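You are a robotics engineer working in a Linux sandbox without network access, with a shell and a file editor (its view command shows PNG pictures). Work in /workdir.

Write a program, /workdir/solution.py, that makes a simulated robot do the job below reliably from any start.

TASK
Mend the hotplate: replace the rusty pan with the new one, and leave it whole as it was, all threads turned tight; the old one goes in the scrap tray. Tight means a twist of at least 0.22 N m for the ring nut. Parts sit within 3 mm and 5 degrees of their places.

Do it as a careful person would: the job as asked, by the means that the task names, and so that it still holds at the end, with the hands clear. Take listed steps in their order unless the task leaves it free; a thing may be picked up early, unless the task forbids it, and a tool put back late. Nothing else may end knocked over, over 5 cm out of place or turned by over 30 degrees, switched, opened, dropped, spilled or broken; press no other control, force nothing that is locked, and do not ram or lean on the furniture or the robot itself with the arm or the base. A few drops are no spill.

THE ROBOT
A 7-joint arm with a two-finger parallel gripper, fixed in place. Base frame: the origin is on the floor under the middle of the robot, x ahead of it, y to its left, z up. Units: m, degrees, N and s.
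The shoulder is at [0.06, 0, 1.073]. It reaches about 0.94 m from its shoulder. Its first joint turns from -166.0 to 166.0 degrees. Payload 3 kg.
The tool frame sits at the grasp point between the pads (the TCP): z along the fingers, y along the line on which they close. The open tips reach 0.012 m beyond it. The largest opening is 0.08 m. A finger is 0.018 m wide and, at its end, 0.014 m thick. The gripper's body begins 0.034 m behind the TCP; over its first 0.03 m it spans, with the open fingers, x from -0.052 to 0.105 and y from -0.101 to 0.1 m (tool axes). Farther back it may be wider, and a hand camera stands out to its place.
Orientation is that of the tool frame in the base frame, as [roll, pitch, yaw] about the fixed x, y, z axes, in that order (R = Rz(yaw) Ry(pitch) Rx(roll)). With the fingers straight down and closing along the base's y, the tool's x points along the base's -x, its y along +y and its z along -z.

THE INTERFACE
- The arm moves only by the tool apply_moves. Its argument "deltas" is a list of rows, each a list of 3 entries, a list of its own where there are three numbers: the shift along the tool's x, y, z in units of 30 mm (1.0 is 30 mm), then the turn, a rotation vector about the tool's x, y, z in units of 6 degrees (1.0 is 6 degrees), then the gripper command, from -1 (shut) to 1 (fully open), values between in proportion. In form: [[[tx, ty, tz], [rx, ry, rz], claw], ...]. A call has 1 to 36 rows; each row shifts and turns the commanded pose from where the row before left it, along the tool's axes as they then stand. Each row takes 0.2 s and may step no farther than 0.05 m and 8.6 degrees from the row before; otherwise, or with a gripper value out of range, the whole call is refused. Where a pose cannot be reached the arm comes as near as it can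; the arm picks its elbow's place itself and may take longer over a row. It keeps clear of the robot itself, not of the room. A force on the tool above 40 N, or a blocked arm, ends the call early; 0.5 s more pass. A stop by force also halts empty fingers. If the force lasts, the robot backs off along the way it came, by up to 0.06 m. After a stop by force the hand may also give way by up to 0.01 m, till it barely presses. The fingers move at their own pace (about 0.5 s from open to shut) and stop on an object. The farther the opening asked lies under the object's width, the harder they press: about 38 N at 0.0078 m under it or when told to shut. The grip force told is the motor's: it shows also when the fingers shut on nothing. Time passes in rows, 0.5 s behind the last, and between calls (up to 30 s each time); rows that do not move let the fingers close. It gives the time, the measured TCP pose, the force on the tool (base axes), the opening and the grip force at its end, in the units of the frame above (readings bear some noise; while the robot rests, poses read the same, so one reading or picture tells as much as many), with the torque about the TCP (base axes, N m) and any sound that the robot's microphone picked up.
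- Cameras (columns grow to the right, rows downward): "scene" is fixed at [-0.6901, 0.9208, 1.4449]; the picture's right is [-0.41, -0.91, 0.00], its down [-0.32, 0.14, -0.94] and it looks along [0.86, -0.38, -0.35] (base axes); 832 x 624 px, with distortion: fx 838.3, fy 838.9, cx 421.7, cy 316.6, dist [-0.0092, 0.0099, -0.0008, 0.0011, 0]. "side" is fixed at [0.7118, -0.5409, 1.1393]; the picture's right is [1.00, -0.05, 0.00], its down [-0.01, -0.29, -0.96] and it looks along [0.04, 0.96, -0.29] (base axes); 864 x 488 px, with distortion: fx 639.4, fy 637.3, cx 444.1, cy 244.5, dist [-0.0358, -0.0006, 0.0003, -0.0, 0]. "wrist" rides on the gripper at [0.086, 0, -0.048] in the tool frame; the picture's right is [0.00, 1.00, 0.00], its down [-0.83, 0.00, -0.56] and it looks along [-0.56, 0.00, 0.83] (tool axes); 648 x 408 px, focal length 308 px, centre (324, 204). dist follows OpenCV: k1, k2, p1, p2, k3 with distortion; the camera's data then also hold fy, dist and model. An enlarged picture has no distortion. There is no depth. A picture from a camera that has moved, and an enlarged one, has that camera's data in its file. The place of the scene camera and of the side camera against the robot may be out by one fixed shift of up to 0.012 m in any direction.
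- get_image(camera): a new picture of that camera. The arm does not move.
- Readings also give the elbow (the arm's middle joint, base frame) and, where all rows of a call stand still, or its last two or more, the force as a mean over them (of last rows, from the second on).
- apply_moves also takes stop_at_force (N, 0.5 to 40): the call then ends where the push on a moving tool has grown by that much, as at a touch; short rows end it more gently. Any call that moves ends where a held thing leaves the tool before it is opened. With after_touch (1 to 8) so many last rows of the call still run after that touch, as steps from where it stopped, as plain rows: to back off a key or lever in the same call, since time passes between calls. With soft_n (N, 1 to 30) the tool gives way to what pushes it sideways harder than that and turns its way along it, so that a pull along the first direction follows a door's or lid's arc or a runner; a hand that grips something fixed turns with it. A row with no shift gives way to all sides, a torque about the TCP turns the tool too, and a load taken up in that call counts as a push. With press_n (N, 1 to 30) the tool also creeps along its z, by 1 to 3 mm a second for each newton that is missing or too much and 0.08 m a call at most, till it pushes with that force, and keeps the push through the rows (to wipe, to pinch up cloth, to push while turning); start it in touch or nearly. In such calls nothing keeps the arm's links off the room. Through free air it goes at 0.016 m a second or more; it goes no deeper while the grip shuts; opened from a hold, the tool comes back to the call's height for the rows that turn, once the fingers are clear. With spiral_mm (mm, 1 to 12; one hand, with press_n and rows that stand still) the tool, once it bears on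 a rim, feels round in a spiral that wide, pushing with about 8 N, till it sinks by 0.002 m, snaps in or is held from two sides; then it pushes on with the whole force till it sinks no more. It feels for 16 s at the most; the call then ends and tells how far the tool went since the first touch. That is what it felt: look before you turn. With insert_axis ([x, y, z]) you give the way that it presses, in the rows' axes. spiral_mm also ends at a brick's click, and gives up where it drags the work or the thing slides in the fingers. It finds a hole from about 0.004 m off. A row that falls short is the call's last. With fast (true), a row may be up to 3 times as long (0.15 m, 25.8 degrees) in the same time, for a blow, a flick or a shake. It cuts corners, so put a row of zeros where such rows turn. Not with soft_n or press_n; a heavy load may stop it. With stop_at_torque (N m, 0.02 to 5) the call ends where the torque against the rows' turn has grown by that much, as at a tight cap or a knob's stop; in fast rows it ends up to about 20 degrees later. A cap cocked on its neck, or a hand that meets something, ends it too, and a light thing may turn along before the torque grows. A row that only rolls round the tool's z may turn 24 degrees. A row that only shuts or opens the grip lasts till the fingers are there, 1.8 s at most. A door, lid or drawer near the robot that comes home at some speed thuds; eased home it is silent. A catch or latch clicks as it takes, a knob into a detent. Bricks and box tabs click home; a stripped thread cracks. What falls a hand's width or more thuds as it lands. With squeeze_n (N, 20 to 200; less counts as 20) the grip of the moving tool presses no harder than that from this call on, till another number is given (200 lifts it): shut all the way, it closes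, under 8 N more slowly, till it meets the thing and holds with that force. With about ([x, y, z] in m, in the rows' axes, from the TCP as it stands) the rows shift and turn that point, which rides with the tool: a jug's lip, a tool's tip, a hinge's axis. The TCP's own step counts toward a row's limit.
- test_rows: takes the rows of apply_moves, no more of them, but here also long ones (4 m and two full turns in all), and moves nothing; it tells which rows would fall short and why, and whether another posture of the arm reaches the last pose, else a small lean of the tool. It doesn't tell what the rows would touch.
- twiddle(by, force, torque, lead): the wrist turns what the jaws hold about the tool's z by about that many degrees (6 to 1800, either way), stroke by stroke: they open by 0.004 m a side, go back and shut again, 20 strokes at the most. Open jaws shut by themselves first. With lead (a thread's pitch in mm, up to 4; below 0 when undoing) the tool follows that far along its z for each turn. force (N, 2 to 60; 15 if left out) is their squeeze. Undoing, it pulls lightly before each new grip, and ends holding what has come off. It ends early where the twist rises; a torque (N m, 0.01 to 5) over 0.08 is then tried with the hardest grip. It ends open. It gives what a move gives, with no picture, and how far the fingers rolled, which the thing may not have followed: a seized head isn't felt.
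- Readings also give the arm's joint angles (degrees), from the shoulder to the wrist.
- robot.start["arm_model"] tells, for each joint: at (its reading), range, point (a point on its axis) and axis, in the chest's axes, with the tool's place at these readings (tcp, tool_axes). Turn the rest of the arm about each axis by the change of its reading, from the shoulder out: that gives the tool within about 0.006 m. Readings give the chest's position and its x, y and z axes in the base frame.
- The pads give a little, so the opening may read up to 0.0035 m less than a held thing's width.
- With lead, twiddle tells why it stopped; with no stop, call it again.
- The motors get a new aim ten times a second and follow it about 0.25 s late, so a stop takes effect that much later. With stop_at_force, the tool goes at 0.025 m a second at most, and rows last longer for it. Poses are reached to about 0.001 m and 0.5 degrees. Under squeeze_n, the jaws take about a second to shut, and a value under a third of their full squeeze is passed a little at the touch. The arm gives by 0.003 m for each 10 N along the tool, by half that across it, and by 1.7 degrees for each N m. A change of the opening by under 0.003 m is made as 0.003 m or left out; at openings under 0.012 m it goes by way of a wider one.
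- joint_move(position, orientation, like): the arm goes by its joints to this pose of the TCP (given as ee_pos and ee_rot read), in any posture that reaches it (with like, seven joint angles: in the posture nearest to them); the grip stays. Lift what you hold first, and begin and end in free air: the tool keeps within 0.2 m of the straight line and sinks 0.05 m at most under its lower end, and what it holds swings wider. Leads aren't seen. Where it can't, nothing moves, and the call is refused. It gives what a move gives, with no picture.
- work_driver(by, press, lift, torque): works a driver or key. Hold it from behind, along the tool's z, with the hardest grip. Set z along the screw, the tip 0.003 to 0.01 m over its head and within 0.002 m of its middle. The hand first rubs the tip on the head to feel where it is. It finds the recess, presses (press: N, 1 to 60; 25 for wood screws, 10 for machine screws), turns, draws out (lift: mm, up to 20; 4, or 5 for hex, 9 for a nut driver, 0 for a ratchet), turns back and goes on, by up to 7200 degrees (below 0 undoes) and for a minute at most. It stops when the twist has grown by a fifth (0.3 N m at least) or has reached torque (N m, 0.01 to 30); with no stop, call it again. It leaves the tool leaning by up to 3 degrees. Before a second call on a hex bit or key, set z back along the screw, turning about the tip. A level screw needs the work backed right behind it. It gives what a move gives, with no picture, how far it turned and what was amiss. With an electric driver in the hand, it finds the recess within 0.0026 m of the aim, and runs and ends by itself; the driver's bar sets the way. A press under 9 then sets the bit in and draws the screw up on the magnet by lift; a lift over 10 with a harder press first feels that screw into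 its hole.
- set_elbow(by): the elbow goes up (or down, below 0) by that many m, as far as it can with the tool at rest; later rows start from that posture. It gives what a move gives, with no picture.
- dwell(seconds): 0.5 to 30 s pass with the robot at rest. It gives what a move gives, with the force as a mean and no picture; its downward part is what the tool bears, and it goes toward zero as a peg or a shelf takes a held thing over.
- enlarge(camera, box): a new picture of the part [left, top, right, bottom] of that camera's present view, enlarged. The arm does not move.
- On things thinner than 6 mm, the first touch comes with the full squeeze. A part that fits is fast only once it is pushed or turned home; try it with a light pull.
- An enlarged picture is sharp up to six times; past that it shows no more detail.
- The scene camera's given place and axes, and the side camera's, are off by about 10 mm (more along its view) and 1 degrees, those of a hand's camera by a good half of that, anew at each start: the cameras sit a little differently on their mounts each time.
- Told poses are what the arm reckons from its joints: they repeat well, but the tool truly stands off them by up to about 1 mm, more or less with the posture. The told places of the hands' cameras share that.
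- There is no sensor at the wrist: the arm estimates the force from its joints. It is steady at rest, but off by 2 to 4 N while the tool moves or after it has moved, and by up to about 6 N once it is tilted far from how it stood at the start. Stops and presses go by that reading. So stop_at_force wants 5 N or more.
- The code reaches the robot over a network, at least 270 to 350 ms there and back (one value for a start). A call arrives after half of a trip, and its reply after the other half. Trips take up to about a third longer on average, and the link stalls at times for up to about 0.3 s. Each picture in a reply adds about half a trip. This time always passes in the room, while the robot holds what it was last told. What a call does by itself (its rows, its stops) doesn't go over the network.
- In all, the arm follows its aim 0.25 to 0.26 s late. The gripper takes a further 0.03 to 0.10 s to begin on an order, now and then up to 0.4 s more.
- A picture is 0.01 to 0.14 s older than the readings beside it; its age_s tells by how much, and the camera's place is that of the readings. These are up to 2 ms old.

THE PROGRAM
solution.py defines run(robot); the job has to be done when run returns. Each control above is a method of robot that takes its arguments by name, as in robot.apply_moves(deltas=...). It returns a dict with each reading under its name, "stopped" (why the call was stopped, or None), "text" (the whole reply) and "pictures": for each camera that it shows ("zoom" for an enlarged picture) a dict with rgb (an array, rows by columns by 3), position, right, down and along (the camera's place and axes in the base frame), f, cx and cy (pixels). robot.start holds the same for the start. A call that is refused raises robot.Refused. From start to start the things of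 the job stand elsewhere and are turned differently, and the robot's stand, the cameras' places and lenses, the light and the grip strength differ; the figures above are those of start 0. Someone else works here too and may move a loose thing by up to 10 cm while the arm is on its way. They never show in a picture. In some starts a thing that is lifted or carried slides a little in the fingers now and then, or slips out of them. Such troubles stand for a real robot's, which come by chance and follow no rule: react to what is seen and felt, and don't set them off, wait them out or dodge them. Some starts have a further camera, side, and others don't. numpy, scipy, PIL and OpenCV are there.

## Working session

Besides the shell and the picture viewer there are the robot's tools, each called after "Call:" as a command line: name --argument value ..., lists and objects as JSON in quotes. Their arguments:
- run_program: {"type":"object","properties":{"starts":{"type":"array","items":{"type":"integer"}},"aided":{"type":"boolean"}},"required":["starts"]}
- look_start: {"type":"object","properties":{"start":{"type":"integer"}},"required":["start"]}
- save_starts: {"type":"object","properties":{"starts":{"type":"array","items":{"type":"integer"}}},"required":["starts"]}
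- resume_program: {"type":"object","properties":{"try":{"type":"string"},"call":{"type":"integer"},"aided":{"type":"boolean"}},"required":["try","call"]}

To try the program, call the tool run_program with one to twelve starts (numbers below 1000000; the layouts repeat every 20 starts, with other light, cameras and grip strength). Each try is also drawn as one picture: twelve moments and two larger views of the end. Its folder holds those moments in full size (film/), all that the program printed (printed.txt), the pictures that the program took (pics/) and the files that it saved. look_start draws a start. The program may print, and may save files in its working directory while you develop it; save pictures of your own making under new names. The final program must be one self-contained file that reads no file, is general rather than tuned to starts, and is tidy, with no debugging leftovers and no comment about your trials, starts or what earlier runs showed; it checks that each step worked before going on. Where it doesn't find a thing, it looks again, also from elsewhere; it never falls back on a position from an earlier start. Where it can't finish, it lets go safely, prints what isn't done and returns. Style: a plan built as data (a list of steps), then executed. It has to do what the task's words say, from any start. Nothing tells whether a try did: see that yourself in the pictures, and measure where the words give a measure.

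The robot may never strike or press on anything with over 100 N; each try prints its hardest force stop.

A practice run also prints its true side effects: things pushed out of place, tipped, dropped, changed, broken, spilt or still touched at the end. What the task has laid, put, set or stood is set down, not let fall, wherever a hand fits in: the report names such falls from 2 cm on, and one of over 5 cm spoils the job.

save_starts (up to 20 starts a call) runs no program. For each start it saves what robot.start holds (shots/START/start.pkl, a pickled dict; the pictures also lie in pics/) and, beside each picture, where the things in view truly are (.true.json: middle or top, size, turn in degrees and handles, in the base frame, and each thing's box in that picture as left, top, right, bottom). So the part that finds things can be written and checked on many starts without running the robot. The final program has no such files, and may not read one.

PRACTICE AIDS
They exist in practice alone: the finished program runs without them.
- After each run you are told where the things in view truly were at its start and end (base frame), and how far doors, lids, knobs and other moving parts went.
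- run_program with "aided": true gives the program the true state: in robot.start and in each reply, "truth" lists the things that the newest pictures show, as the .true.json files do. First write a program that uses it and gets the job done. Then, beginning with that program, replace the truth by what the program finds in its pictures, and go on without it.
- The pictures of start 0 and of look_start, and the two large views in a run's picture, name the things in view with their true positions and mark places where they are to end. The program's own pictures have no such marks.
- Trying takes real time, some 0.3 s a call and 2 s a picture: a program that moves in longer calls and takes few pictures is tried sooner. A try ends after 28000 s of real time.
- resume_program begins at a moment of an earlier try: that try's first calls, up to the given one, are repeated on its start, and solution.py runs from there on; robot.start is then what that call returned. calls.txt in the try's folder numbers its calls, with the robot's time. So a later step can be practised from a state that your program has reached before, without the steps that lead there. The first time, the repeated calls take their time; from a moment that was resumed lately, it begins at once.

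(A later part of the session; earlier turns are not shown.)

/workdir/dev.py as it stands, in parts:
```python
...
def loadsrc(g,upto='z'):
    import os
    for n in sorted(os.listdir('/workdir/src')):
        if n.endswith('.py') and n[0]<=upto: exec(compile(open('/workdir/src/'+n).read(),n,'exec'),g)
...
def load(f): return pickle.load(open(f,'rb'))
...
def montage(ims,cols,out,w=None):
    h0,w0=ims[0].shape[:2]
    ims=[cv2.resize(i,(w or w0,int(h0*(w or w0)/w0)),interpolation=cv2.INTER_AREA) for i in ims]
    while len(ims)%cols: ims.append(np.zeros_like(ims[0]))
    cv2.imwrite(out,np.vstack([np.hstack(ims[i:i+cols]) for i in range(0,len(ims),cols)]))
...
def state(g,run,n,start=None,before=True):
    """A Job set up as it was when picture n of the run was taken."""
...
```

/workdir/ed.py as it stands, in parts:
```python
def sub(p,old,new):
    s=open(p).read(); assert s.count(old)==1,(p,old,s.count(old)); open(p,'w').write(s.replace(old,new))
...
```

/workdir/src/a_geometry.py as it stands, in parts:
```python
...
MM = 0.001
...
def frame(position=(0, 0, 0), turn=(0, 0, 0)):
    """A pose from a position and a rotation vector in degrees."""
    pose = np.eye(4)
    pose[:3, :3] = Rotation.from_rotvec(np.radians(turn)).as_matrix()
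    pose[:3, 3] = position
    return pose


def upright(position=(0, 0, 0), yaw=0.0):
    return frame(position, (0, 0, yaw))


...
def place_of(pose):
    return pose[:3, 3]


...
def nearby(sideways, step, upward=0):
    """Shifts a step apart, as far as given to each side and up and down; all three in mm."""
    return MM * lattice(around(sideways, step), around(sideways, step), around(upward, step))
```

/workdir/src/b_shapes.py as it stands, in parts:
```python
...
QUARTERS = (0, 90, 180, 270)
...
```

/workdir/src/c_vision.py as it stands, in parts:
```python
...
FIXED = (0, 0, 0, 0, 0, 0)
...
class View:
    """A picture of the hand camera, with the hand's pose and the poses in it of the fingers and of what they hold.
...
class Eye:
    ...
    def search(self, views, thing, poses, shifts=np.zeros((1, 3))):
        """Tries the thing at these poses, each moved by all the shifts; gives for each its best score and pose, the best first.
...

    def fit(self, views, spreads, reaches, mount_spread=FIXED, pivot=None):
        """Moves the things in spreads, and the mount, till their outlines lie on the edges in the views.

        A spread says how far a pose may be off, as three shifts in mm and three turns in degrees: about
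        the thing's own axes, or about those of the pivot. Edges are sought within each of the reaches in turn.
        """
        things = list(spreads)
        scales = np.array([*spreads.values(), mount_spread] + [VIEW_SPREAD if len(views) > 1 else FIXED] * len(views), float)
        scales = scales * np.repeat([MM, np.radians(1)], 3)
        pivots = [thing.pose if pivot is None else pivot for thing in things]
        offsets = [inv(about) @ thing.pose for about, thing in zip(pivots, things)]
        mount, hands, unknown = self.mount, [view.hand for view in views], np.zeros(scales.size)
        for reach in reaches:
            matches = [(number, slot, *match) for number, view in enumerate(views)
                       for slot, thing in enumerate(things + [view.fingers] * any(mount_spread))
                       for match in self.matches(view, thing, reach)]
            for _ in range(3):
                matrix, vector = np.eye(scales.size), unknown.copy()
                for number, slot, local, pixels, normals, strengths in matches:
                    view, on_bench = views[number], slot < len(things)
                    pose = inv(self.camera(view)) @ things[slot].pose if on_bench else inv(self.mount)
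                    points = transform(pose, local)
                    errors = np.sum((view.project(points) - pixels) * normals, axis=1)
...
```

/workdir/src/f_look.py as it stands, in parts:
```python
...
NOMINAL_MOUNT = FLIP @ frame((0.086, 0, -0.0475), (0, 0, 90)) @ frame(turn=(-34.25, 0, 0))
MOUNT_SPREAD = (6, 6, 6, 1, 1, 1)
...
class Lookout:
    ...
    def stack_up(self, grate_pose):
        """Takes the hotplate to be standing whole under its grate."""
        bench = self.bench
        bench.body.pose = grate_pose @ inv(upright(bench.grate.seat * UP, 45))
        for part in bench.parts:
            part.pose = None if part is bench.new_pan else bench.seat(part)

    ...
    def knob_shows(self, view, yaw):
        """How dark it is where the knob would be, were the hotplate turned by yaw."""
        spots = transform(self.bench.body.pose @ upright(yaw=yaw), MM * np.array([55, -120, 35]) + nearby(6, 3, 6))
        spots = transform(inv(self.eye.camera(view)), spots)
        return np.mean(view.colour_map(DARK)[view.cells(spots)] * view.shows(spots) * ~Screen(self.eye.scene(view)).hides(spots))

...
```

```bash
cd /workdir; cat src/g_job.py; cat devlog.py; cat dev.py; cat ed.py
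```

```text
# ------------------------------------------------------------------------------------------ the job

STANDOFF, HOVER, LIFT = 60 * MM, 35 * MM, 36 * MM
TWISTS_NM = (0.35, 0.35, 0.3, 0.26)


class Job(Lookout):
    """The skills that the plan's steps call on, and the checks that say whether a step is done."""

    def __init__(self, robot):
        super().__init__(robot)
        self.tightened = False

    # ---- taking

    def close_in(self, part, place=None):
        """Looks at the part from right over it, brings the open fingers round it, and gives the grip."""
        arm = self.arm
        arm.open_to(part.opening)
        for _ in range(4):
            grip = self.bench.best_grip(part, part.pose, place)
            if grip is None:
                raise Trouble(f"the hand has no room to take the {part.name}")
            expected = part.pose @ grip
            self.follow(self.look(expected @ frame(STANDOFF * UP)), part)
            self.mind_neighbours()
            grip = self.bench.nearest_grip(part, expected)
            if near(part.pose @ grip, expected, 5 * MM, 5):
                break
        goal = part.pose @ grip
        if all(arm.move(arm.drawn_in(goal @ frame(short * UP), -MM), guard=BUMP_N) for short in (22 * MM, 0)):
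            return grip
        if near(arm.hand, goal, 4 * MM, 5):
            arm.move(arm.hand @ frame(MM * UP))
            return grip
        self.bench.bumps.append(goal)
        self.draw_back()
        self.lose(part, part.pose)
        raise Trouble(f"the fingers met something on their way to the {part.name}")

    def take(self, part, place):
        arm, bench = self.arm, self.bench
        grip = self.close_in(part, place)
        if part is bench.nut and bench.on_stud(part):
            self.unscrew()
        else:
            arm.open_to(0)
        self.held, self.hold, part.pose = part, bench.hold_of(part, grip), None
        if not (self.gripping() and arm.move(arm.drawn_in(raised(arm.hand, LIFT), -MM), guard=20)):
            self.let_go()
            self.lose(part, arm.hand @ self.hold)
            raise Trouble(f"the {part.name} did not come up with the fingers")

    def unscrew(self):
        """Undoes the nut by half turns, with a light pull after each, and ends holding it."""
        arm, self.tightened = self.arm, False
        axis, yaw = place_of(arm.aim), arm.bearing(arm.aim)
        for stroke in range(12):
            begin, end = (upright(axis + min((stroke + done) * THREAD_PITCH / 2, THREAD_HEIGHT + MM) * UP, yaw + roll)
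                          for done, roll in ((0, ROLL_MIDDLE - 90), (1, ROLL_MIDDLE + 90)))
            arm.move(begin, free=False)
            arm.open_to(0)
            arm.move(raised(end, MM), free=False)
            if arm.move(raised(end, 13 * MM), stride=MM, guard=7, free=False):
                return
            arm.move(end, free=False)
            arm.open_to(self.bench.nut.opening)
        self.draw_back()
        raise Trouble("the ring nut does not come off")

    def gripping(self):
        return self.arm.gap > 0.4 * self.held.width

    # ---- putting

    def line_up(self, place):
        """Holds the part over the place and looks at both; gives the hand's pose at the landing, and the part's droop under it."""
        part, landing = self.held, None
        for _ in range(4):
            aimed, (merit, landing, droop) = landing, self.bench.best_landing(self.hold, place)
            if not np.isfinite(merit):
                raise Trouble(f"the hand has no room to put the {part.name} down")
            if aimed is not None and near(aimed, landing, 3 * MM, 3):
                break
            self.travel(raised(landing, place.entry + droop + HOVER))
            self.sight_held()
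            if place.mate and self.eye.shown(self.view, place.mate) > IN_SIGHT:
                self.follow(self.view, place.mate)
            self.mind_neighbours()
        return landing, droop

    def put(self, place):
        """Lowers the held part till it touches; lets go of it if it has come all the way down, and looks how it lies."""
        arm, part = self.arm, self.held
        landing, droop = self.line_up(place)
        if all(arm.move(arm.drawn_in(raised(landing, place.entry + droop + over), -MM), guard=BUMP_N) for over in (HOVER / 2, 4 * MM)):
            arm.move(raised(landing, -4 * MM), guard=TOUCH_N + 4 * (droop > 2 * MM))
        if not self.gripping():
            raise Trouble(f"the {part.name} slipped out")
        if arm.hand[2, 3] - landing[2, 3] > (2.5 if place.mate else 6) * MM + droop / 3:
            arm.go(arm.drawn_in(raised(landing, place.entry + droop + HOVER)), 10 * MM)
            raise Trouble(f"the {part.name} does not go down into its place")
        self.let_go()
        part.pose = part.turned_like(place.pose(), landing @ self.hold)
        self.follow(self.look(), part)

    def let_go(self):
        part, self.held = self.held, None
        self.arm.open_to(part.opening)
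        self.draw_back()

    def draw_back(self):
        """Draws the open fingers back along their length."""
        arm = self.arm
        arm.move(arm.drawn_in(arm.hand @ frame(20 * MM * UP), -MM), guard=BUMP_N)
        arm.go(arm.drawn_in(arm.hand @ frame((STANDOFF - 20 * MM) * UP)))

    def carry(self, part, place):
        """Brings the part to the place, or to a free spot where the hand cannot get it there in one go."""
        bench = self.bench
        if self.held and self.held is not part:
            self.put(bench.free_place(self.held))
        if not self.held:
            if bench.best_grip(part, part.pose, place) is None:
                place = bench.free_place(part)
            self.take(part, place)
        elif not np.isfinite(bench.best_landing(self.hold, place)[0]):
            place = bench.free_place(part)
        self.put(place)

    # ---- skills

    def set_aside(self, part):
        self.carry(part, self.bench.free_place(part))

    def scrap(self, part):
        self.carry(part, self.bench.scrap_place(part))

    def fit(self, part):
        self.carry(part, self.bench.seat_place(part))

    def twist(self, by, torque):
        """Turns the nut on by so many degrees, and tells if the twist rose to the torque before that."""
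        return "torque" in (self.arm.twiddle(by=by, lead=THREAD_PITCH / MM, torque=torque, force=30)["stopped"] or "")

    def tighten(self, part):
        """Runs the nut down its thread, and proves it with short twists: as hard a one as the fingers can give without slipping."""
        self.close_in(part)
        for _ in range(2):
            if self.twist(720, TWISTS_NM[0]):
                break
        self.tightened = any(self.twist(45, torque) for torque in TWISTS_NM)
        self.arm.open_to(part.opening)
        self.draw_back()
        self.follow(self.look(), part)

    # ---- checks

    def fitted(self, part):
        return self.bench.seated(part, THREAD_HEIGHT * (part is self.bench.nut))

    def tight(self, part):
        return self.tightened and self.bench.seated(part)

    def out_of_the_way(self, part):
        """Whether the part is set aside, or all that belongs under it is as it should be."""
        bench = self.bench
        under = bench.stack[:bench.stack.index(part)]
        return bench.parked(part) or all(self.tight(other) if other is bench.nut else self.fitted(other) for other in under)

    def take_stock(self):
        """Brings up to date what is known of the bench and of the hand's load."""
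        self.arm.rest()
        if self.held and not self.gripping():
            self.lose(self.held, self.arm.hand @ self.hold)
            self.held = None
        if self.bench.table.pose is None:
            self.survey()
        self.glance()

    def leave(self):
        """Sets down whatever is still held, and lifts the hand clear."""
        for _ in range(3):
            with contextlib.suppress(Trouble):
                if self.held and self.gripping():
                    self.set_aside(self.held)
        self.arm.move(self.arm.drawn_in(raised(self.arm.hand, 0.1), 20 * MM), guard=BUMP_N)


# ------------------------------------------------------------------------------------------ the plan

Step = collections.namedtuple("Step", "words part skill done")
MOST_TRIES, MOST_TROUBLES = 12, 30


def make_plan(job):
    bench = job.bench
    return [
        Step("take off the pot grate", bench.grate, job.set_aside, job.out_of_the_way),
        Step("take off the burner cap", bench.cap, job.set_aside, job.out_of_the_way),
        Step("take off the flame crown", bench.crown, job.set_aside, job.out_of_the_way),
        Step("undo the ring nut", bench.nut, job.set_aside, job.out_of_the_way),
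        Step("put the rusty pan in the scrap tray", bench.old_pan, job.scrap, bench.scrapped),
        Step("fit the new pan", bench.new_pan, job.fit, job.fitted),
        Step("put the ring nut on its thread", bench.nut, job.fit, job.fitted),
        Step("tighten the ring nut", bench.nut, job.tighten, job.tight),
        Step("fit the flame crown", bench.crown, job.fit, job.fitted),
        Step("fit the burner cap", bench.cap, job.fit, job.fitted),
        Step("fit the pot grate", bench.grate, job.fit, job.fitted),
    ]


def run(robot):
    """Looks over the bench and works on the first step that is not done, till all are."""
    job = Job(robot)
    plan = make_plan(job)
    left, tries, troubles = plan, collections.Counter(), 0
    while left and troubles < MOST_TROUBLES and tries[left[0]] < MOST_TRIES:
        try:
            job.take_stock()
            left = list(itertools.dropwhile(lambda step: step.done(step.part), plan))
            if left:
                tries[left[0]] += 1
                left[0].skill(left[0].part)
        except (Trouble, robot.Refused) as trouble:
            troubles += 1
            print(f"Trouble: {trouble}.")
    job.leave()
    print("Not done: " + "; ".join(step.words for step in left) + "." if left else "The hotplate is mended.")


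# ====================================================================== DEV LOGGING (not in the final program)
import pickle as _pickle, time as _time
np.set_printoptions(precision=1, suppress=True, linewidth=220)
_S = dict(n=0, t=0.0, truth={}, f=None, job=None)
_NAMES = {'board': 'maple pastry board'}
def _log(*a):
    if _S['f'] is None: _S['f'] = open('log.txt', 'w')
    print('%6.1f' % _S['t'], *a, file=_S['f'], flush=True)
class _Robot:
    def __init__(s, r):
        s._r = r; s.start = r.start; s.Refused = r.Refused
        if 'arm_model' not in s.start: s.start = dict(s.start, arm_model={'point': [[0.06, 0, 0]] * 2})
    def __getattr__(s, name):
        f = getattr(s._r, name)
        def call(**k):
            try: out = f(**k)
            except s.Refused as e:
                _log('REFUSED', name, e); raise
            _S['calls'] = _S.get('calls', 0) + 1
            _S['ff'] = out.get('finger_force')
            _S['t'] = out.get('time_s', _S['t'])
            if out.get('stopped') and name != 'get_image' and 'as much as was asked' not in out['stopped']: _log('  stop[%d]' % _S['calls'], name, out['stopped'][:52], np.array(out.get('ft_force')), 'gap', out.get('finger_gap'))
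            if name == 'twiddle': _log('  twiddle', out.get('fingers rolled'), out['stopped'], out['moment'], out['ee_pos'])
            if out.get('heard'): _log('  heard', out['heard'])
            if name == 'get_image':
                _S['truth'] = {t['name']: t for t in out.get('truth') or [] if 'centre' in t}; _S['pic'] = out['pictures']['wrist']
            return out
        return call
def _err(thing, pose=None):
    pose = thing.pose if pose is None else pose
    t = _S['truth'].get(_NAMES.get(thing.name, thing.name))
    if pose is None: return 'None'
    mid = transform(pose, thing.height / 2 * UP)
    return 'at %s tilt %.1f' % (mid / MM, tilt_of(pose)) + (' ERR %s' % ((mid - np.array(t['centre'])) / MM) if t else '')
def _wrap(cls, name, after=None, before=None):
    f = getattr(cls, name)
    def g(self, *a, **k):
        if before: before(self, *a, **k)
        t = _time.process_time()
        try: r = f(self, *a, **k)
        except Trouble as e:
            if not getattr(e, 'logged', 0): _log('TROUBLE in', name, e); e.logged = 1
            raise
        _S['cpu'] = _time.process_time() - t
        if after: after(self, r, *a, **k)
        return r
    setattr(cls, name, g)
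def _saved(self, view, *a):
    n = _S['n'] = _S['n'] + 1; p = _S['pic']
    cv2.imwrite('v%03d.png' % n, p['rgb'][:, :, ::-1])
    _pickle.dump(dict(hand=view.hand, gap=self.arm.gap, f=p['f'], cx=p['cx'], cy=p['cy'], truth=_S['truth'], mount=self.eye.mount, gains=self.gains, held=self.held and self.held.name, hold=self.hold, call=_S['calls'],
                      poses={t.name: t.pose for t in [*self.bench.things, self.bench.table, self.bench.backdrop]}, table=self.bench.table.half, lost={t.name: v for t, v in self.lost.items()}, tight=self.tightened), open('v%03d.pkl' % n, 'wb'))
def _sc(self, view, thing):
    return 'score %.2f shown %.2f' % (self.eye.score([view], thing), self.eye.shown(view, thing))
def _held(self, r):
    part = self.held; part.pose = self.view.hand @ self.hold; s = _sc(self, self.view, part); e = _err(part); part.pose = None
    d = inv(_S['hold']) @ self.hold
    _log('  v%d held' % _S['n'], part.name, r, s, e, 'changed', (place_of(self.hold) - place_of(_S['hold'])) / MM, '%.1f' % norm(turn_of(d)))
def _glanced(self, view):
    _log('  v%d glance' % _S['n'], ' '.join('%s %.2f/%.2f' % (t.name.split()[-1], self.eye.search([view], t, [t.pose], nearby(6, 2))[0][0], self.eye.shown(view, t)) for t in self.bench.things[1:] if t.pose is not None))
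_wrap(Lookout, 'look', _saved)
_wrap(Lookout, 'overview', lambda self, v, target, *a: _glanced(self, v) if not a and self.bench.table.pose is not None else None)
_wrap(Lookout, 'survey', lambda self, r: _log('survey: gains', self.gains * 100, 'mount', (place_of(self.eye.mount) - place_of(NOMINAL_MOUNT)) / MM, 'body', _err(self.bench.body), 'board', _err(self.bench.board), 'table', self.bench.table.half / MM))
_wrap(Lookout, 'follow', lambda self, r, view, thing: _log('  v%d follow' % _S['n'], thing.name, _sc(self, view, thing), _err(thing)))
_wrap(Lookout, 'sight_held', _held, lambda self: _S.update(hold=self.hold))
_wrap(Lookout, 'lose', None, lambda self, thing, near: _log('  v%d LOSE' % _S['n'], thing.name))
_wrap(Lookout, 'examine', lambda self, r, thing, pose: _log('  v%d examine' % _S['n'], thing.name, r, 'flat %.2f' % _S['pin'], _err(thing), 'cpu %.0f' % _S['cpu']))
_wrap(Eye, 'pinpoint', lambda self, r, v, thing, *a: _log('     slanted %.2f' % r[0], _err(thing, r[1])))
_wrap(Lookout, 'lying_flat', lambda self, r, *a: _S.update(pin=r[0]))
for _n in ('set_aside', 'scrap', 'fit', 'tighten'):
    _wrap(Job, _n, None, lambda self, part, _n=_n: _log('STEP[%d]' % _S['calls'], _n, part.name))
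_wrap(Job, 'close_in', lambda self, grip, part, *a: _log('  gripped at tilt %.0f roll %.0f off' % (tilt_of(self.arm.hand), self.arm.roll(self.arm.hand)), (place_of(self.arm.hand) - place_of(part.pose @ grip)) / MM))
_wrap(Job, 'take', lambda self, r, part, place: _log('  taken gap %.1f force %s' % (self.arm.gap / MM, _S['ff'])))
_wrap(Job, 'line_up', lambda self, r, place: (_S.update(landing=r[0]), _log('  lined up tilt %.0f roll %.0f droop %.1f' % (tilt_of(r[0]), self.arm.roll(r[0]), r[1] / MM))))
_wrap(Job, 'let_go', None, lambda self: _log('  let go, off', (place_of(self.arm.hand) - place_of(_S.get('landing', np.eye(4)))) / MM))
for _n in ('put', 'take_stock'): _wrap(Job, _n)
_run = run
def run(robot):
    t = _time.process_time()
    try: _run(_Robot(robot))
    finally: _log('END cpu %.0f' % (_time.process_time() - t), 'pictures', _S['n'])
import pickle,glob,sys,time
import numpy as np, cv2
from scipy.spatial.transform import Rotation
def source(names):
    return ''.join(open('/workdir/src/'+n).read() for n in names)
def loadsrc(g,upto='z'):
    import os
    for n in sorted(os.listdir('/workdir/src')):
        if n.endswith('.py') and n[0]<=upto: exec(compile(open('/workdir/src/'+n).read(),n,'exec'),g)
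def rdir(i): return '/workdir/runs/%s_start%d'%('010' if i<10 else '011',i)
def load(f): return pickle.load(open(f,'rb'))
FLIP=np.diag([-1.,1,-1,1])
def handof(d):
    T=np.eye(4); T[:3,:3]=Rotation.from_euler('xyz',d['ee_rot'],degrees=True).as_matrix(); T[:3,3]=d['ee_pos']; return T@FLIP
def camof(d):
    T=np.eye(4); T[:3,:3]=np.array([d['right'],d['down'],d['along']]).T; T[:3,3]=d['position']
    u,_,v=np.linalg.svd(T[:3,:3]); T[:3,:3]=u@v; return T
NOM=np.eye(4); NOM[:3,:3]=Rotation.from_euler('xyz',[-34.25,0,90],degrees=True).as_matrix(); NOM[:3,3]=[0.086,0,-0.0475]; NOM=FLIP@NOM
def truth(i):
    T={}
    for f in glob.glob(rdir(i)+'/*.pkl'):
        for t in load(f)['truth'] or []:
            if 'centre' in t: T[t['name']]=t
    return T
def draw(g,eye,view,which=None,scale=2,reach=2):
    im=cv2.resize(np.uint8(view.image[:,:,::-1].clip(0,255)),None,fx=scale,fy=scale,interpolation=cv2.INTER_CUBIC)
    sc=eye.scene(view)
    for t in which or sc:
        if t not in sc: continue
        for loc,px,n,s in eye.matches(view,t,reach):
            p0=view.project(g['transform'](sc[t],loc)); o=np.linalg.norm(px-p0,axis=1)
            for p,oo,ss in zip(p0,o,s):
                col=(0,255,0) if oo<0.4*reach and ss>0.15 else (0,255,255) if oo<0.7*reach and ss>0.15 else (0,0,255)
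                cv2.circle(im,tuple(np.int32(((p+0.5)*scale-0.5)*16)),18,col,-1,cv2.LINE_AA,4)
    return im
def montage(ims,cols,out,w=None):
    h0,w0=ims[0].shape[:2]
    ims=[cv2.resize(i,(w or w0,int(h0*(w or w0)/w0)),interpolation=cv2.INTER_AREA) for i in ims]
    while len(ims)%cols: ims.append(np.zeros_like(ims[0]))
    cv2.imwrite(out,np.vstack([np.hstack(ims[i:i+cols]) for i in range(0,len(ims),cols)]))
class FakeRobot:
    def __init__(s,i): s.start=load('/workdir/shots/%d/start.pkl'%i)
def true_pose(g,t):
    return g['upright']((t['centre'][0],t['centre'][1],t['foot_top_z'][0]),t['yaw'])
def state(g,run,n,start=None,before=True):
    """A Job set up as it was when picture n of the run was taken."""
    d=load('%s/v%03d.pkl'%(run,n)); d['rgb']=cv2.imread('%s/v%03d.png'%(run,n))[:,:,::-1]
    J=g['Job'](FakeRobot(int(run.split('start')[1])%20)); b=J.bench
    for t in [*b.things,b.table,b.backdrop]: t.pose=d['poses'][t.name]
    b.table.half=d['table']; J.eye.mount=d['mount']; names={t.name:t for t in b.things}
    J.held=names.get(d['held']); J.hold=d['hold']; J.lost={names[k]:v for k,v in d['lost'].items()}
    J.view=g['View'](d,d['hand'],d['gap'],[(J.held,J.hold)]*bool(J.held),d.get('gains',1.0)); J.gains=d.get('gains',np.ones(3)); J.arm.hand=J.arm.aim=d['hand']; J.arm.gap=d['gap']
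    return J,d,names
def crop(g,J,thing,size=70,scale=4,which=None,view=None,bare=False):
    v=view or J.view; im=draw(g,J.eye,v,which or [thing],scale) if not bare else cv2.resize(np.uint8(v.image[:,:,::-1].clip(0,255)),None,fx=scale,fy=scale,interpolation=cv2.INTER_CUBIC)
    c=v.project(g['transform'](J.eye.scene(v)[thing],thing.height/2*g['UP']))*scale
    return cv2.getRectSubPix(im,(2*size*scale,2*size*scale),tuple(map(float,c)))
def sub(p,old,new):
    s=open(p).read(); assert s.count(old)==1,(p,old,s.count(old)); open(p,'w').write(s.replace(old,new))
def between(p,a,b,new):
    s=open(p).read(); i=s.index(a); j=s.index(b,i) if b else len(s); open(p,'w').write(s[:i]+new+s[j:])
A,S,T,V,D,B,L,G=['/workdir/src/'+n+'.py' for n in 'a_geometry b_shapes b_things c_vision d_arm e_bench f_look g_job'.split()]
```

```bash
cd /workdir; cat t20.py; for r in runs/033_* runs/038_*; do echo $r $(grep survey $r/log.txt | tail -1 | cut -c1-200); done
```

```text
from dev import *
loadsrc(globals())
np.set_printoptions(precision=1,suppress=True,linewidth=200)
ims=[]
for run,ns in (('038_start276',(2,3,4,5,6,7)),('038_start240',(2,3,4,5,6,7,8,9))):
  for n in ns:
    J,d,N=state(globals(),'runs/'+run,n); b=J.bench
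    print(run,n,d['call'],'hand',place_of(d['hand'])/MM,'mount',(place_of(J.eye.mount)-place_of(NOMINAL_MOUNT))/MM,turn_of(inv(NOMINAL_MOUNT)@J.eye.mount),'grate',b.grate.pose is not None and b.grate.middle/MM)
    if (run[-3:],n) in (('276',3),('276',4),('276',5),('240',3),('240',4),('240',9)): ims.append(draw(globals(),J.eye,J.view,scale=1))
montage(ims,3,'/tmp/a.png',560)
runs/033_start100 63.0 survey: mount [ 4.5 -3.1 2. ] body at [670.2 310.9 778.4] tilt 0.0 ERR [ 1.2 0.9 -14.6] board at [713.9 337.6 740.9] tilt 0.0 table [599. 186.]
runs/033_start101 64.8 survey: mount [3.8 2. 4.1] body at [535.6 329.6 780.2] tilt 0.0 ERR [ -0.4 -2.4 -12.8] board at [510.2 311. 742.7] tilt 0.0 table [597. 176.]
runs/033_start102 61.8 survey: mount [ 0.7 -0.3 4.7] body at [569.7 302.9 778.3] tilt 0.0 ERR [ 0.7 0.9 -14.7] board at [583. 310.2 740.8] tilt 0.0 table [595. 178.]
runs/033_start103 63.3 survey: mount [3.6 1.6 1.2] body at [504.2 362.5 778.7] tilt 0.0 ERR [ 1.2 0.5 -14.3] board at [534.2 394.2 741.2] tilt 0.0 table [596. 191.]
runs/033_start104 62.3 survey: mount [ 0.2 -4.4 -3.4] body at [631.4 350.4 779.3] tilt 0.0 ERR [ 0.4 1.4 -13.7] board at [600.6 306.9 741.8] tilt 0.0 table [590. 183.]
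runs/033_start105 61.0 survey: mount [-5.3 7.8 12.8] body at [657.3 342.5 778.4] tilt 0.0 ERR [ 1.3 0.5 -14.6] board at [682. 372.5 740.9] tilt 0.0 table [596. 185.]
runs/033_start107 64.9 survey: mount [-3.1 1.7 1.7] body at [608.1 282.6 779.4] tilt 0.0 ERR [ 0.1 1.6 -13.6] board at [604.4 298.8 741.9] tilt 0.0 table [595. 182.]
runs/033_start109 64.6 survey: mount [-4.6 -0.9 13.3] body at [619.5 460.6 778.2] tilt 0.0 ERR [ 0.5 0.6 -14.8] board at [646.4 492.8 740.7] tilt 0.0 table [596. 191.]
runs/033_start110 59.6 survey: mount [-5.3 -6.1 -0.2] body at [626.6 376.7 778.5] tilt 0.0 ERR [ -0.4 1.7 -14.5] board at [650.6 406.8 741. ] tilt 0.0 table [594. 187.]
runs/033_start111 61.7 survey: mount [ 0.7 2.5 -1.7] body at [536.4 393.6 778.8] tilt 0.0 ERR [ 1.4 0.6 -14.2] board at [567.7 414.2 741.3] tilt 0.0 table [595. 185.]
runs/033_start114 64.4 survey: mount [-7.1 1.4 1.3] body at [730.6 379.1 779.3] tilt 0.0 ERR [ 0.6 2.1 -13.7] board at [704.9 345.6 741.8] tilt 0.0 table [596. 182.]
runs/033_start115 66.5 survey: mount [-4.1 -2.6 1.2] body at [585.6 412.1 778.9] tilt 0.0 ERR [ 0.6 1.1 -14.1] board at [539.4 376.7 741.4] tilt 0.0 table [595. 185.]
runs/038_start202 64.9 survey: gains [103.6 105.3 106.1] mount [-4.4 0.5 -0.4] body at [569.9 303.2 779. ] tilt 0.0 ERR [ 0.9 1.2 -14. ] board at [585.8 309.7 741.5] tilt 0.0 table [597. 179.]
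runs/038_start217 66.7 survey: gains [117.7 114.3 112.7] mount [-6. 2.2 4.8] body at [696.2 394.5 778.7] tilt 0.0 ERR [ 1.2 0.5 -14.3] board at [668.7 369.2 741.2] tilt 0.0 table [595. 179.]
runs/038_start227 62.6 survey: gains [121.7 117.5 115.9] mount [ 0.9 -1.2 1.8] body at [608.4 281.8 778.4] tilt 0.0 ERR [ 0.4 0.8 -14.6] board at [602.9 298.1 740.9] tilt 0.0 table [595. 181.]
runs/038_start233 66.2 survey: gains [114.1 102.7 97.1] mount [2. 3.3 8.4] body at [625.7 426.6 778.2] tilt 0.0 ERR [ 0.7 1.6 -14.8] board at [600.6 374.6 740.7] tilt 0.0 table [595. 181.]
runs/038_start240 65.4 survey: gains [75. 77.5 80.5] mount [-13.5 0.1 6.9] body at [666.4 306.6 780.4] tilt 0.0 ERR [ -2.6 -3.4 -12.6] board at [709.3 334.2 742.9] tilt 0.0 table [598. 184.]
runs/038_start258 65.1 survey: gains [78.4 86. 90.3] mount [0.3 0.5 0.2] body at [651.9 402.8 778.1] tilt 0.0 ERR [ -0.1 0.8 -14.9] board at [612. 374.5 740.6] tilt 0.0 table [597. 186.]
runs/038_start261 65.1 survey: gains [89.9 89.2 89.3] mount [-4.6 2.7 5.3] body at [536.5 332.7 778.2] tilt 0.0 ERR [ 0.5 0.7 -14.8] board at [509.3 312.4 740.7] tilt 0.0 table [596. 177.]
runs/038_start276 90.9 survey: gains [93. 97.8 81.2] mount [-1.3 -1. 1.5] body at [661.4 322.3 779.4] tilt 0.0 ERR [ 1.4 0.3 -13.6] board at [630.6 272.5 741.9] tilt 0.0 table [596. 180.]
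```

```bash
cd /workdir; export OMP_NUM_THREADS=1 OPENBLAS_NUM_THREADS=1; cat > t21.py <<'E'
from dev import *
loadsrc(globals())
np.set_printoptions(precision=2,suppress=True,linewidth=200)
ims=[]
for run in ('038_start240','033_start101','038_start202'):
  for n in (1,5):
    J,d,N=state(globals(),'runs/'+run,n); b=J.bench
    J.eye.mount=NOMINAL_MOUNT
    for t in b.things: t.pose=None
    view=View(d,d['hand'],d['gap'])
    poses = [view.hand @ frame(shift) for shift in nearby(20, 5, 20)]
    f=J.eye.search([view], view.fingers, poses, nearby(2.4, 0.8, 2.4))
    print(run,n,[(round(s,2),np.round(place_of(inv(p)@view.hand)/MM,1).tolist()) for s,p in f[:8]])
    ims.append(cv2.resize(d['rgb'][200:408,124:524,::-1],None,fx=2,fy=2,interpolation=cv2.INTER_CUBIC))
montage(ims,2,'/tmp/a.png')
E
python t21.py
```

```text
038_start240 1 [(np.float64(0.73), [-13.7, -0.8, 6.8]), (np.float64(0.73), [-13.0, -0.8, 7.9]), (np.float64(0.72), [-14.1, -0.4, 8.5]), (np.float64(0.69), [-13.0, -0.6, 7.8]), (np.float64(0.69), [-18.2, -3.4, 11.1]), (np.float64(0.66), [-16.9, -3.0, 11.3]), (np.float64(0.59), [-18.4, -2.6, 12.8]), (np.float64(0.59), [-19.0, -2.6, 11.0])]
038_start240 5 [(np.float64(0.93), [-9.2, 2.4, 4.2]), (np.float64(0.91), [-9.0, 2.3, 3.4]), (np.float64(0.83), [-8.6, 1.9, 2.4]), (np.float64(0.83), [21.3, -16.0, -17.6]), (np.float64(0.82), [-13.2, 4.7, 6.6]), (np.float64(0.81), [-9.0, 2.3, 2.4]), (np.float64(0.79), [-13.2, -0.3, 6.6]), (np.float64(0.77), [-5.9, 3.7, 2.4])]
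033_start101 1 [(np.float64(0.83), [3.8, 2.4, 4.0]), (np.float64(0.77), [7.3, 4.5, 1.1]), (np.float64(0.76), [4.0, 2.1, 4.0]), (np.float64(0.76), [0.3, 0.4, 7.5]), (np.float64(0.76), [6.5, 5.1, 1.9]), (np.float64(0.72), [0.4, 0.0, 7.6]), (np.float64(0.71), [6.8, 0.2, 1.9]), (np.float64(0.71), [6.5, 0.1, 1.9])]
033_start101 5 [(np.float64(0.89), [6.9, 5.0, 1.8]), (np.float64(0.89), [6.9, 5.2, 1.9]), (np.float64(0.89), [7.3, 5.0, 1.0]), (np.float64(0.84), [3.7, 2.7, 4.6]), (np.float64(0.77), [0.2, 0.5, 7.5]), (np.float64(0.76), [3.4, 8.0, 4.7]), (np.float64(0.76), [-21.7, 8.9, 18.2]), (np.float64(0.76), [-6.5, 15.7, 13.1])]
038_start202 1 [(np.float64(0.9), [-4.4, -0.7, -0.7]), (np.float64(0.83), [-8.8, -3.0, 1.8]), (np.float64(0.83), [-8.7, -3.4, 2.8]), (np.float64(0.81), [-3.2, -0.4, -2.2]), (np.float64(0.75), [-8.9, -2.4, 2.8]), (np.float64(0.75), [-8.8, 2.0, 1.8]), (np.float64(0.74), [-12.2, -6.0, 4.7]), (np.float64(0.74), [-7.4, -3.5, 2.0])]
038_start202 5 [(np.float64(0.97), [-4.4, -0.5, -0.8]), (np.float64(0.88), [-3.4, -0.3, -1.6]), (np.float64(0.85), [-1.3, -2.8, -2.4]), (np.float64(0.85), [-8.4, 1.8, 2.4]), (np.float64(0.84), [-8.4, 1.8, 2.6]), (np.float64(0.84), [-0.3, -2.9, -3.4]), (np.float64(0.84), [-1.3, -2.8, -2.6]), (np.float64(0.83), [-9.2, 2.2, 2.6])]
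```

View /tmp/a.png

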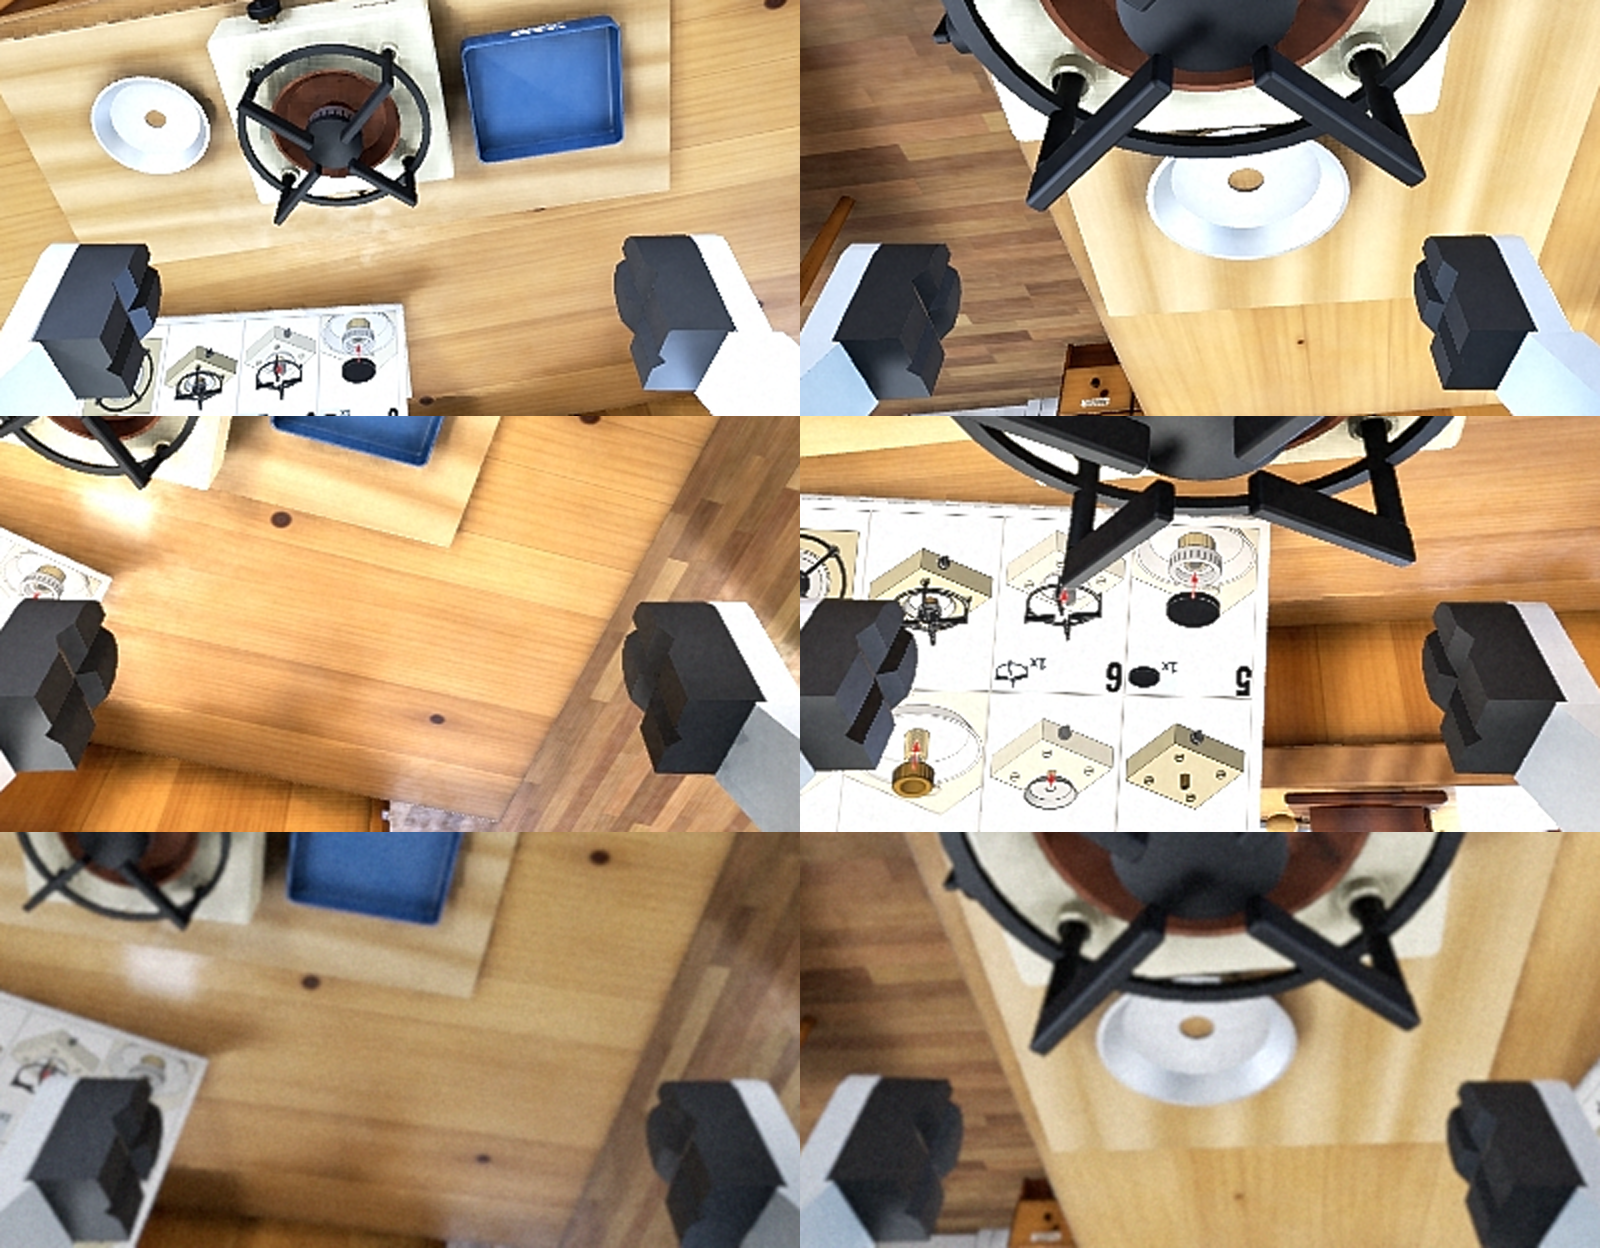

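```bash
cd /workdir; export OMP_NUM_THREADS=1 OPENBLAS_NUM_THREADS=1; python - <<'E'
from ed import *
sub(V,'''    def fit(self, views, spreads, reaches, mount_spread=FIXED, pivot=None):
        """Moves the things in spreads, and the mount, till their outlines lie on the edges in the views.
''','''    def fit(self, views, spreads, reaches, mount_spread=FIXED, pivot=None, by_fingers=False):
        """Moves the things in spreads, and the mount, till their outlines, and the fingers' if asked, lie on the edges in the views.
''')
sub(V,"things + [view.fingers] * any(mount_spread))","things + [view.fingers] * by_fingers)")
E
cat > t22.py <<'E'
from dev import *
loadsrc(globals())
np.set_printoptions(precision=1,suppress=True,linewidth=200)
def M(J): return np.r_[(place_of(J.eye.mount)-place_of(NOMINAL_MOUNT))/MM]
for run in sys.argv[1:]:
    first=3
    if '276' in run: first=9
    views=[]
    for n in range(first,first+6):
        J0,d,N=state(globals(),run,n); views.append(J0.view)
        if n==first+1: J=J0; D=d
    b=J.bench; eye=J.eye
    T=[t for t in [d['truth'].get('pot grate')] if t]
    def E(): return (b.grate.middle-np.array(T[0]['centre']))/MM if T else None
    out=[run[5:],'fing',M(J)]
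    t=time.time()
    spread = (4, 4, 4, 0, 0, 2)
    eye.fit(views, {b.grate: spread}, (14,10, 7, 5, 3), MOUNT_SPREAD)
    J.stack_up(b.grate.pose)
    out+=['grate',M(J),E()]
    front = max(QUARTERS, key=lambda yaw: sum(J.knob_shows(view, yaw) for view in views))
    J.stack_up(b.grate.pose @ upright(yaw=front))
    things = (b.body, b.grate, b.cap, b.old_pan)
    eye.fit(views, dict.fromkeys(things, spread), (5, 3, 2), MOUNT_SPREAD)
    out+=['all',M(J),E()]
    eye.fit(views, dict.fromkeys(things, spread), (6,4, 3, 2, 1.5, 1.5), MOUNT_SPREAD,by_fingers=True)
    out+=['fin',M(J),E(),'%.0f'%(time.time()-t)]
    print(*out,flush=True)
E
python - <<'E'
import pickle,numpy as np
for n in range(1,16):
    d=pickle.load(open('/workdir/runs/038_start276/v%03d.pkl'%n,'rb')); print(n,np.round(d['hand'][:3,3]*1000),d['call'])
E
(python t22.py runs/033_* > /tmp/o1 2>&1 &  python t22.py runs/038_* > /tmp/o2 2>&1; wait); cat /tmp/o1 /tmp/o2
```

```text
1 [ 135.  413. 1253.] 5
2 [ 135.  413. 1253.] 7
3 [684. 299. 931.] 10
4 [ 433.  191. 1252.] 16
5 [ 433.  191. 1252.] 18
6 [ 606.  296. 1007.] 21
7 [636. 312. 965.] 24
8 [645. 345. 965.] 27
9 [603. 294. 949.] 30
10 [701. 310. 959.] 33
11 [686. 326. 964.] 36
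12 [ 358.  291. 1150.] 39
13 [ 653.   22. 1149.] 42
14 [ 505.  156. 1149.] 45
15 [405. 491. 973.] 48
033_start100 fing [ 4.8 -3.9  2.2] grate [ 4.4 -3.2  2.1] [ 0.2 -0.2 -0. ] all [ 4.2 -3.1  2.3] [ 0.2 -0.2  0. ] fin [ 4.5 -3.2  2. ] [ 0.2 -0.2 -0.4] 1
033_start101 fing [3.8 3.5 4.3] grate [ 6.5  2.4 -1.6] [-0.2 -1.7 -3.8] all [7.  3.8 0.1] [-0.3 -0.6 -2.3] fin [7.4 4.5 1.8] [-0.4  0.2 -0.6] 1
033_start102 fing [ 0.9 -0.6  5. ] grate [ 0.4 -0.4  4.7] [-0.3 -0.2 -0.3] all [ 0.2 -0.4  4.9] [-0.3 -0.2 -0.3] fin [ 0.6 -0.4  4.8] [-0.3 -0.2 -0.6] 1
033_start103 fing [3.5 1.6 0.7] grate [3.6 1.7 1.2] [0.2 0.4 0.3] all [3.6 1.7 1.4] [0.2 0.3 0.2] fin [3.6 1.7 1.2] [0.2 0.3 0.1] 1
033_start104 fing [ 0.9 -4.8 -2.8] grate [ 0.3 -4.8 -3.9] [-0.6  1.2  0.1] all [-0.  -4.6 -3.7] [-0.6  1.2  0. ] fin [ 0.2 -4.7 -3.4] [-0.6  1.2  0. ] 1
033_start105 fing [-4.7  7.7 13.3] grate [-5.4  7.7 12.8] [ 0.3 -0.6 -0.1] all [-5.6  7.8 13. ] [ 0.3 -0.7 -0.1] fin [-5.3  7.7 12.8] [ 0.3 -0.7 -0.4] 1
033_start107 fing [-3.3  1.3  1.4] grate [-3.   1.7  1. ] [0.  0.5 0.3] all [-3.1  1.7  1.2] [0.  0.4 0.3] fin [-3.2  1.6  1.7] [0.  0.4 0.8] 1
033_start109 fing [-4.5 -0.8 12.9] grate [-4.5 -1.1 13.3] [ 0.5 -0.5 -0.4] all [-4.9 -1.2 13.4] [ 0.5 -0.5 -0.6] fin [-4.6 -1.2 13.4] [ 0.5 -0.5 -0.7] 1
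033_start110 fing [-4.7 -6.5  0.5] grate [-5.2 -6.  -0.2] [-0.4  0.7  0.1] all [-5.3 -6.   0. ] [-0.4  0.7  0.1] fin [-5.3 -6.1 -0.3] [-0.4  0.7 -0.2] 1
033_start111 fing [ 0.7  2.2 -1.8] grate [ 0.6  2.5 -2.6] [ 0.4 -0.5 -0.4] all [ 0.6  2.5 -2.3] [ 0.4 -0.5 -0.4] fin [ 0.6  2.4 -1.8] [ 0.4 -0.5  0.1] 1
033_start114 fing [-6.7  1.3  1.5] grate [-6.9  1.5  1.6] [-0.5  1.   0.8] all [-7.3  1.5  1.5] [-0.5  0.9  0.6] fin [-7.2  1.4  1.3] [-0.5  1.   0.2] 1
033_start115 fing [-3.5 -2.9  1.5] grate [-3.9 -3.   1. ] [ 0.5  0.  -0.1] all [-4.4 -2.7  1.3] [ 0.5 -0.1 -0. ] fin [-4.1 -2.7  1.2] [ 0.5 -0.  -0.5] 1
038_start202 fing [-4.4  0.5 -0.5] grate [-4.3  0.  -0.7] [-0.2  0.1 -0.1] all [-5.1  1.3 -0.7] [-0.2  0.1 -0.2] fin [-4.4  0.5 -0.4] [-0.1  0.1 -0.4] 1
038_start217 fing [-5.9  2.   4.9] grate [-6.   2.3  4.6] [ 0.1 -0.5  0. ] all [-6.1  2.3  4.6] [ 0.1 -0.5 -0.2] fin [-5.9  2.2  4.8] [ 0.1 -0.5 -0. ] 1
038_start227 fing [ 1.1 -1.4  2.1] grate [ 0.8 -1.1  1.4] [ 0.3 -0.3 -0.3] all [ 0.7 -0.7  1.6] [ 0.3 -0.3 -0.4] fin [ 0.9 -1.2  1.8] [ 0.4 -0.3 -0.2] 1
038_start233 fing [1.9 2.3 8.4] grate [2.  3.  8.3] [-0.4  0.5 -0.5] all [1.9 3.3 8.5] [-0.3  0.5 -0.5] fin [2.  3.3 8.4] [-0.3  0.5 -0.6] 1
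038_start240 fing [-13.3   1.1   7. ] grate [-14.3   0.2   4.1] [-3.9 -4.5 -0.9] all [-14.4   0.7   3.8] [-4.  -4.3 -0.8] fin [-13.5   0.2   3.2] [-3.6 -4.  -1.5] 1
038_start258 fing [ 0.5 -0.   0.4] grate [ 0.2  0.3 -0.1] [-1.2 -0.2 -0.6] all [0.2 0.7 0.1] [-1.1 -0.2 -0.6] fin [0.3 0.5 0.2] [-1.1 -0.2 -0.6] 1
038_start261 fing [-4.3  3.   5.7] grate [-4.8  2.9  5.4] [-0.5 -0.4  0. ] all [-4.8  3.1  5.7] [-0.5 -0.4  0. ] fin [-4.6  2.7  5.3] [-0.5 -0.3 -0.4] 1
038_start276 fing [-0.6 -1.7  2.5] grate [-1.2 -1.6  0.7] [0.9 0.3 0. ] all [-1.4 -1.6  0.8] [ 1.1  0.2 -0.1] fin [-1.3 -1.1  1.5] [0.9 0.2 0.6] 1
```

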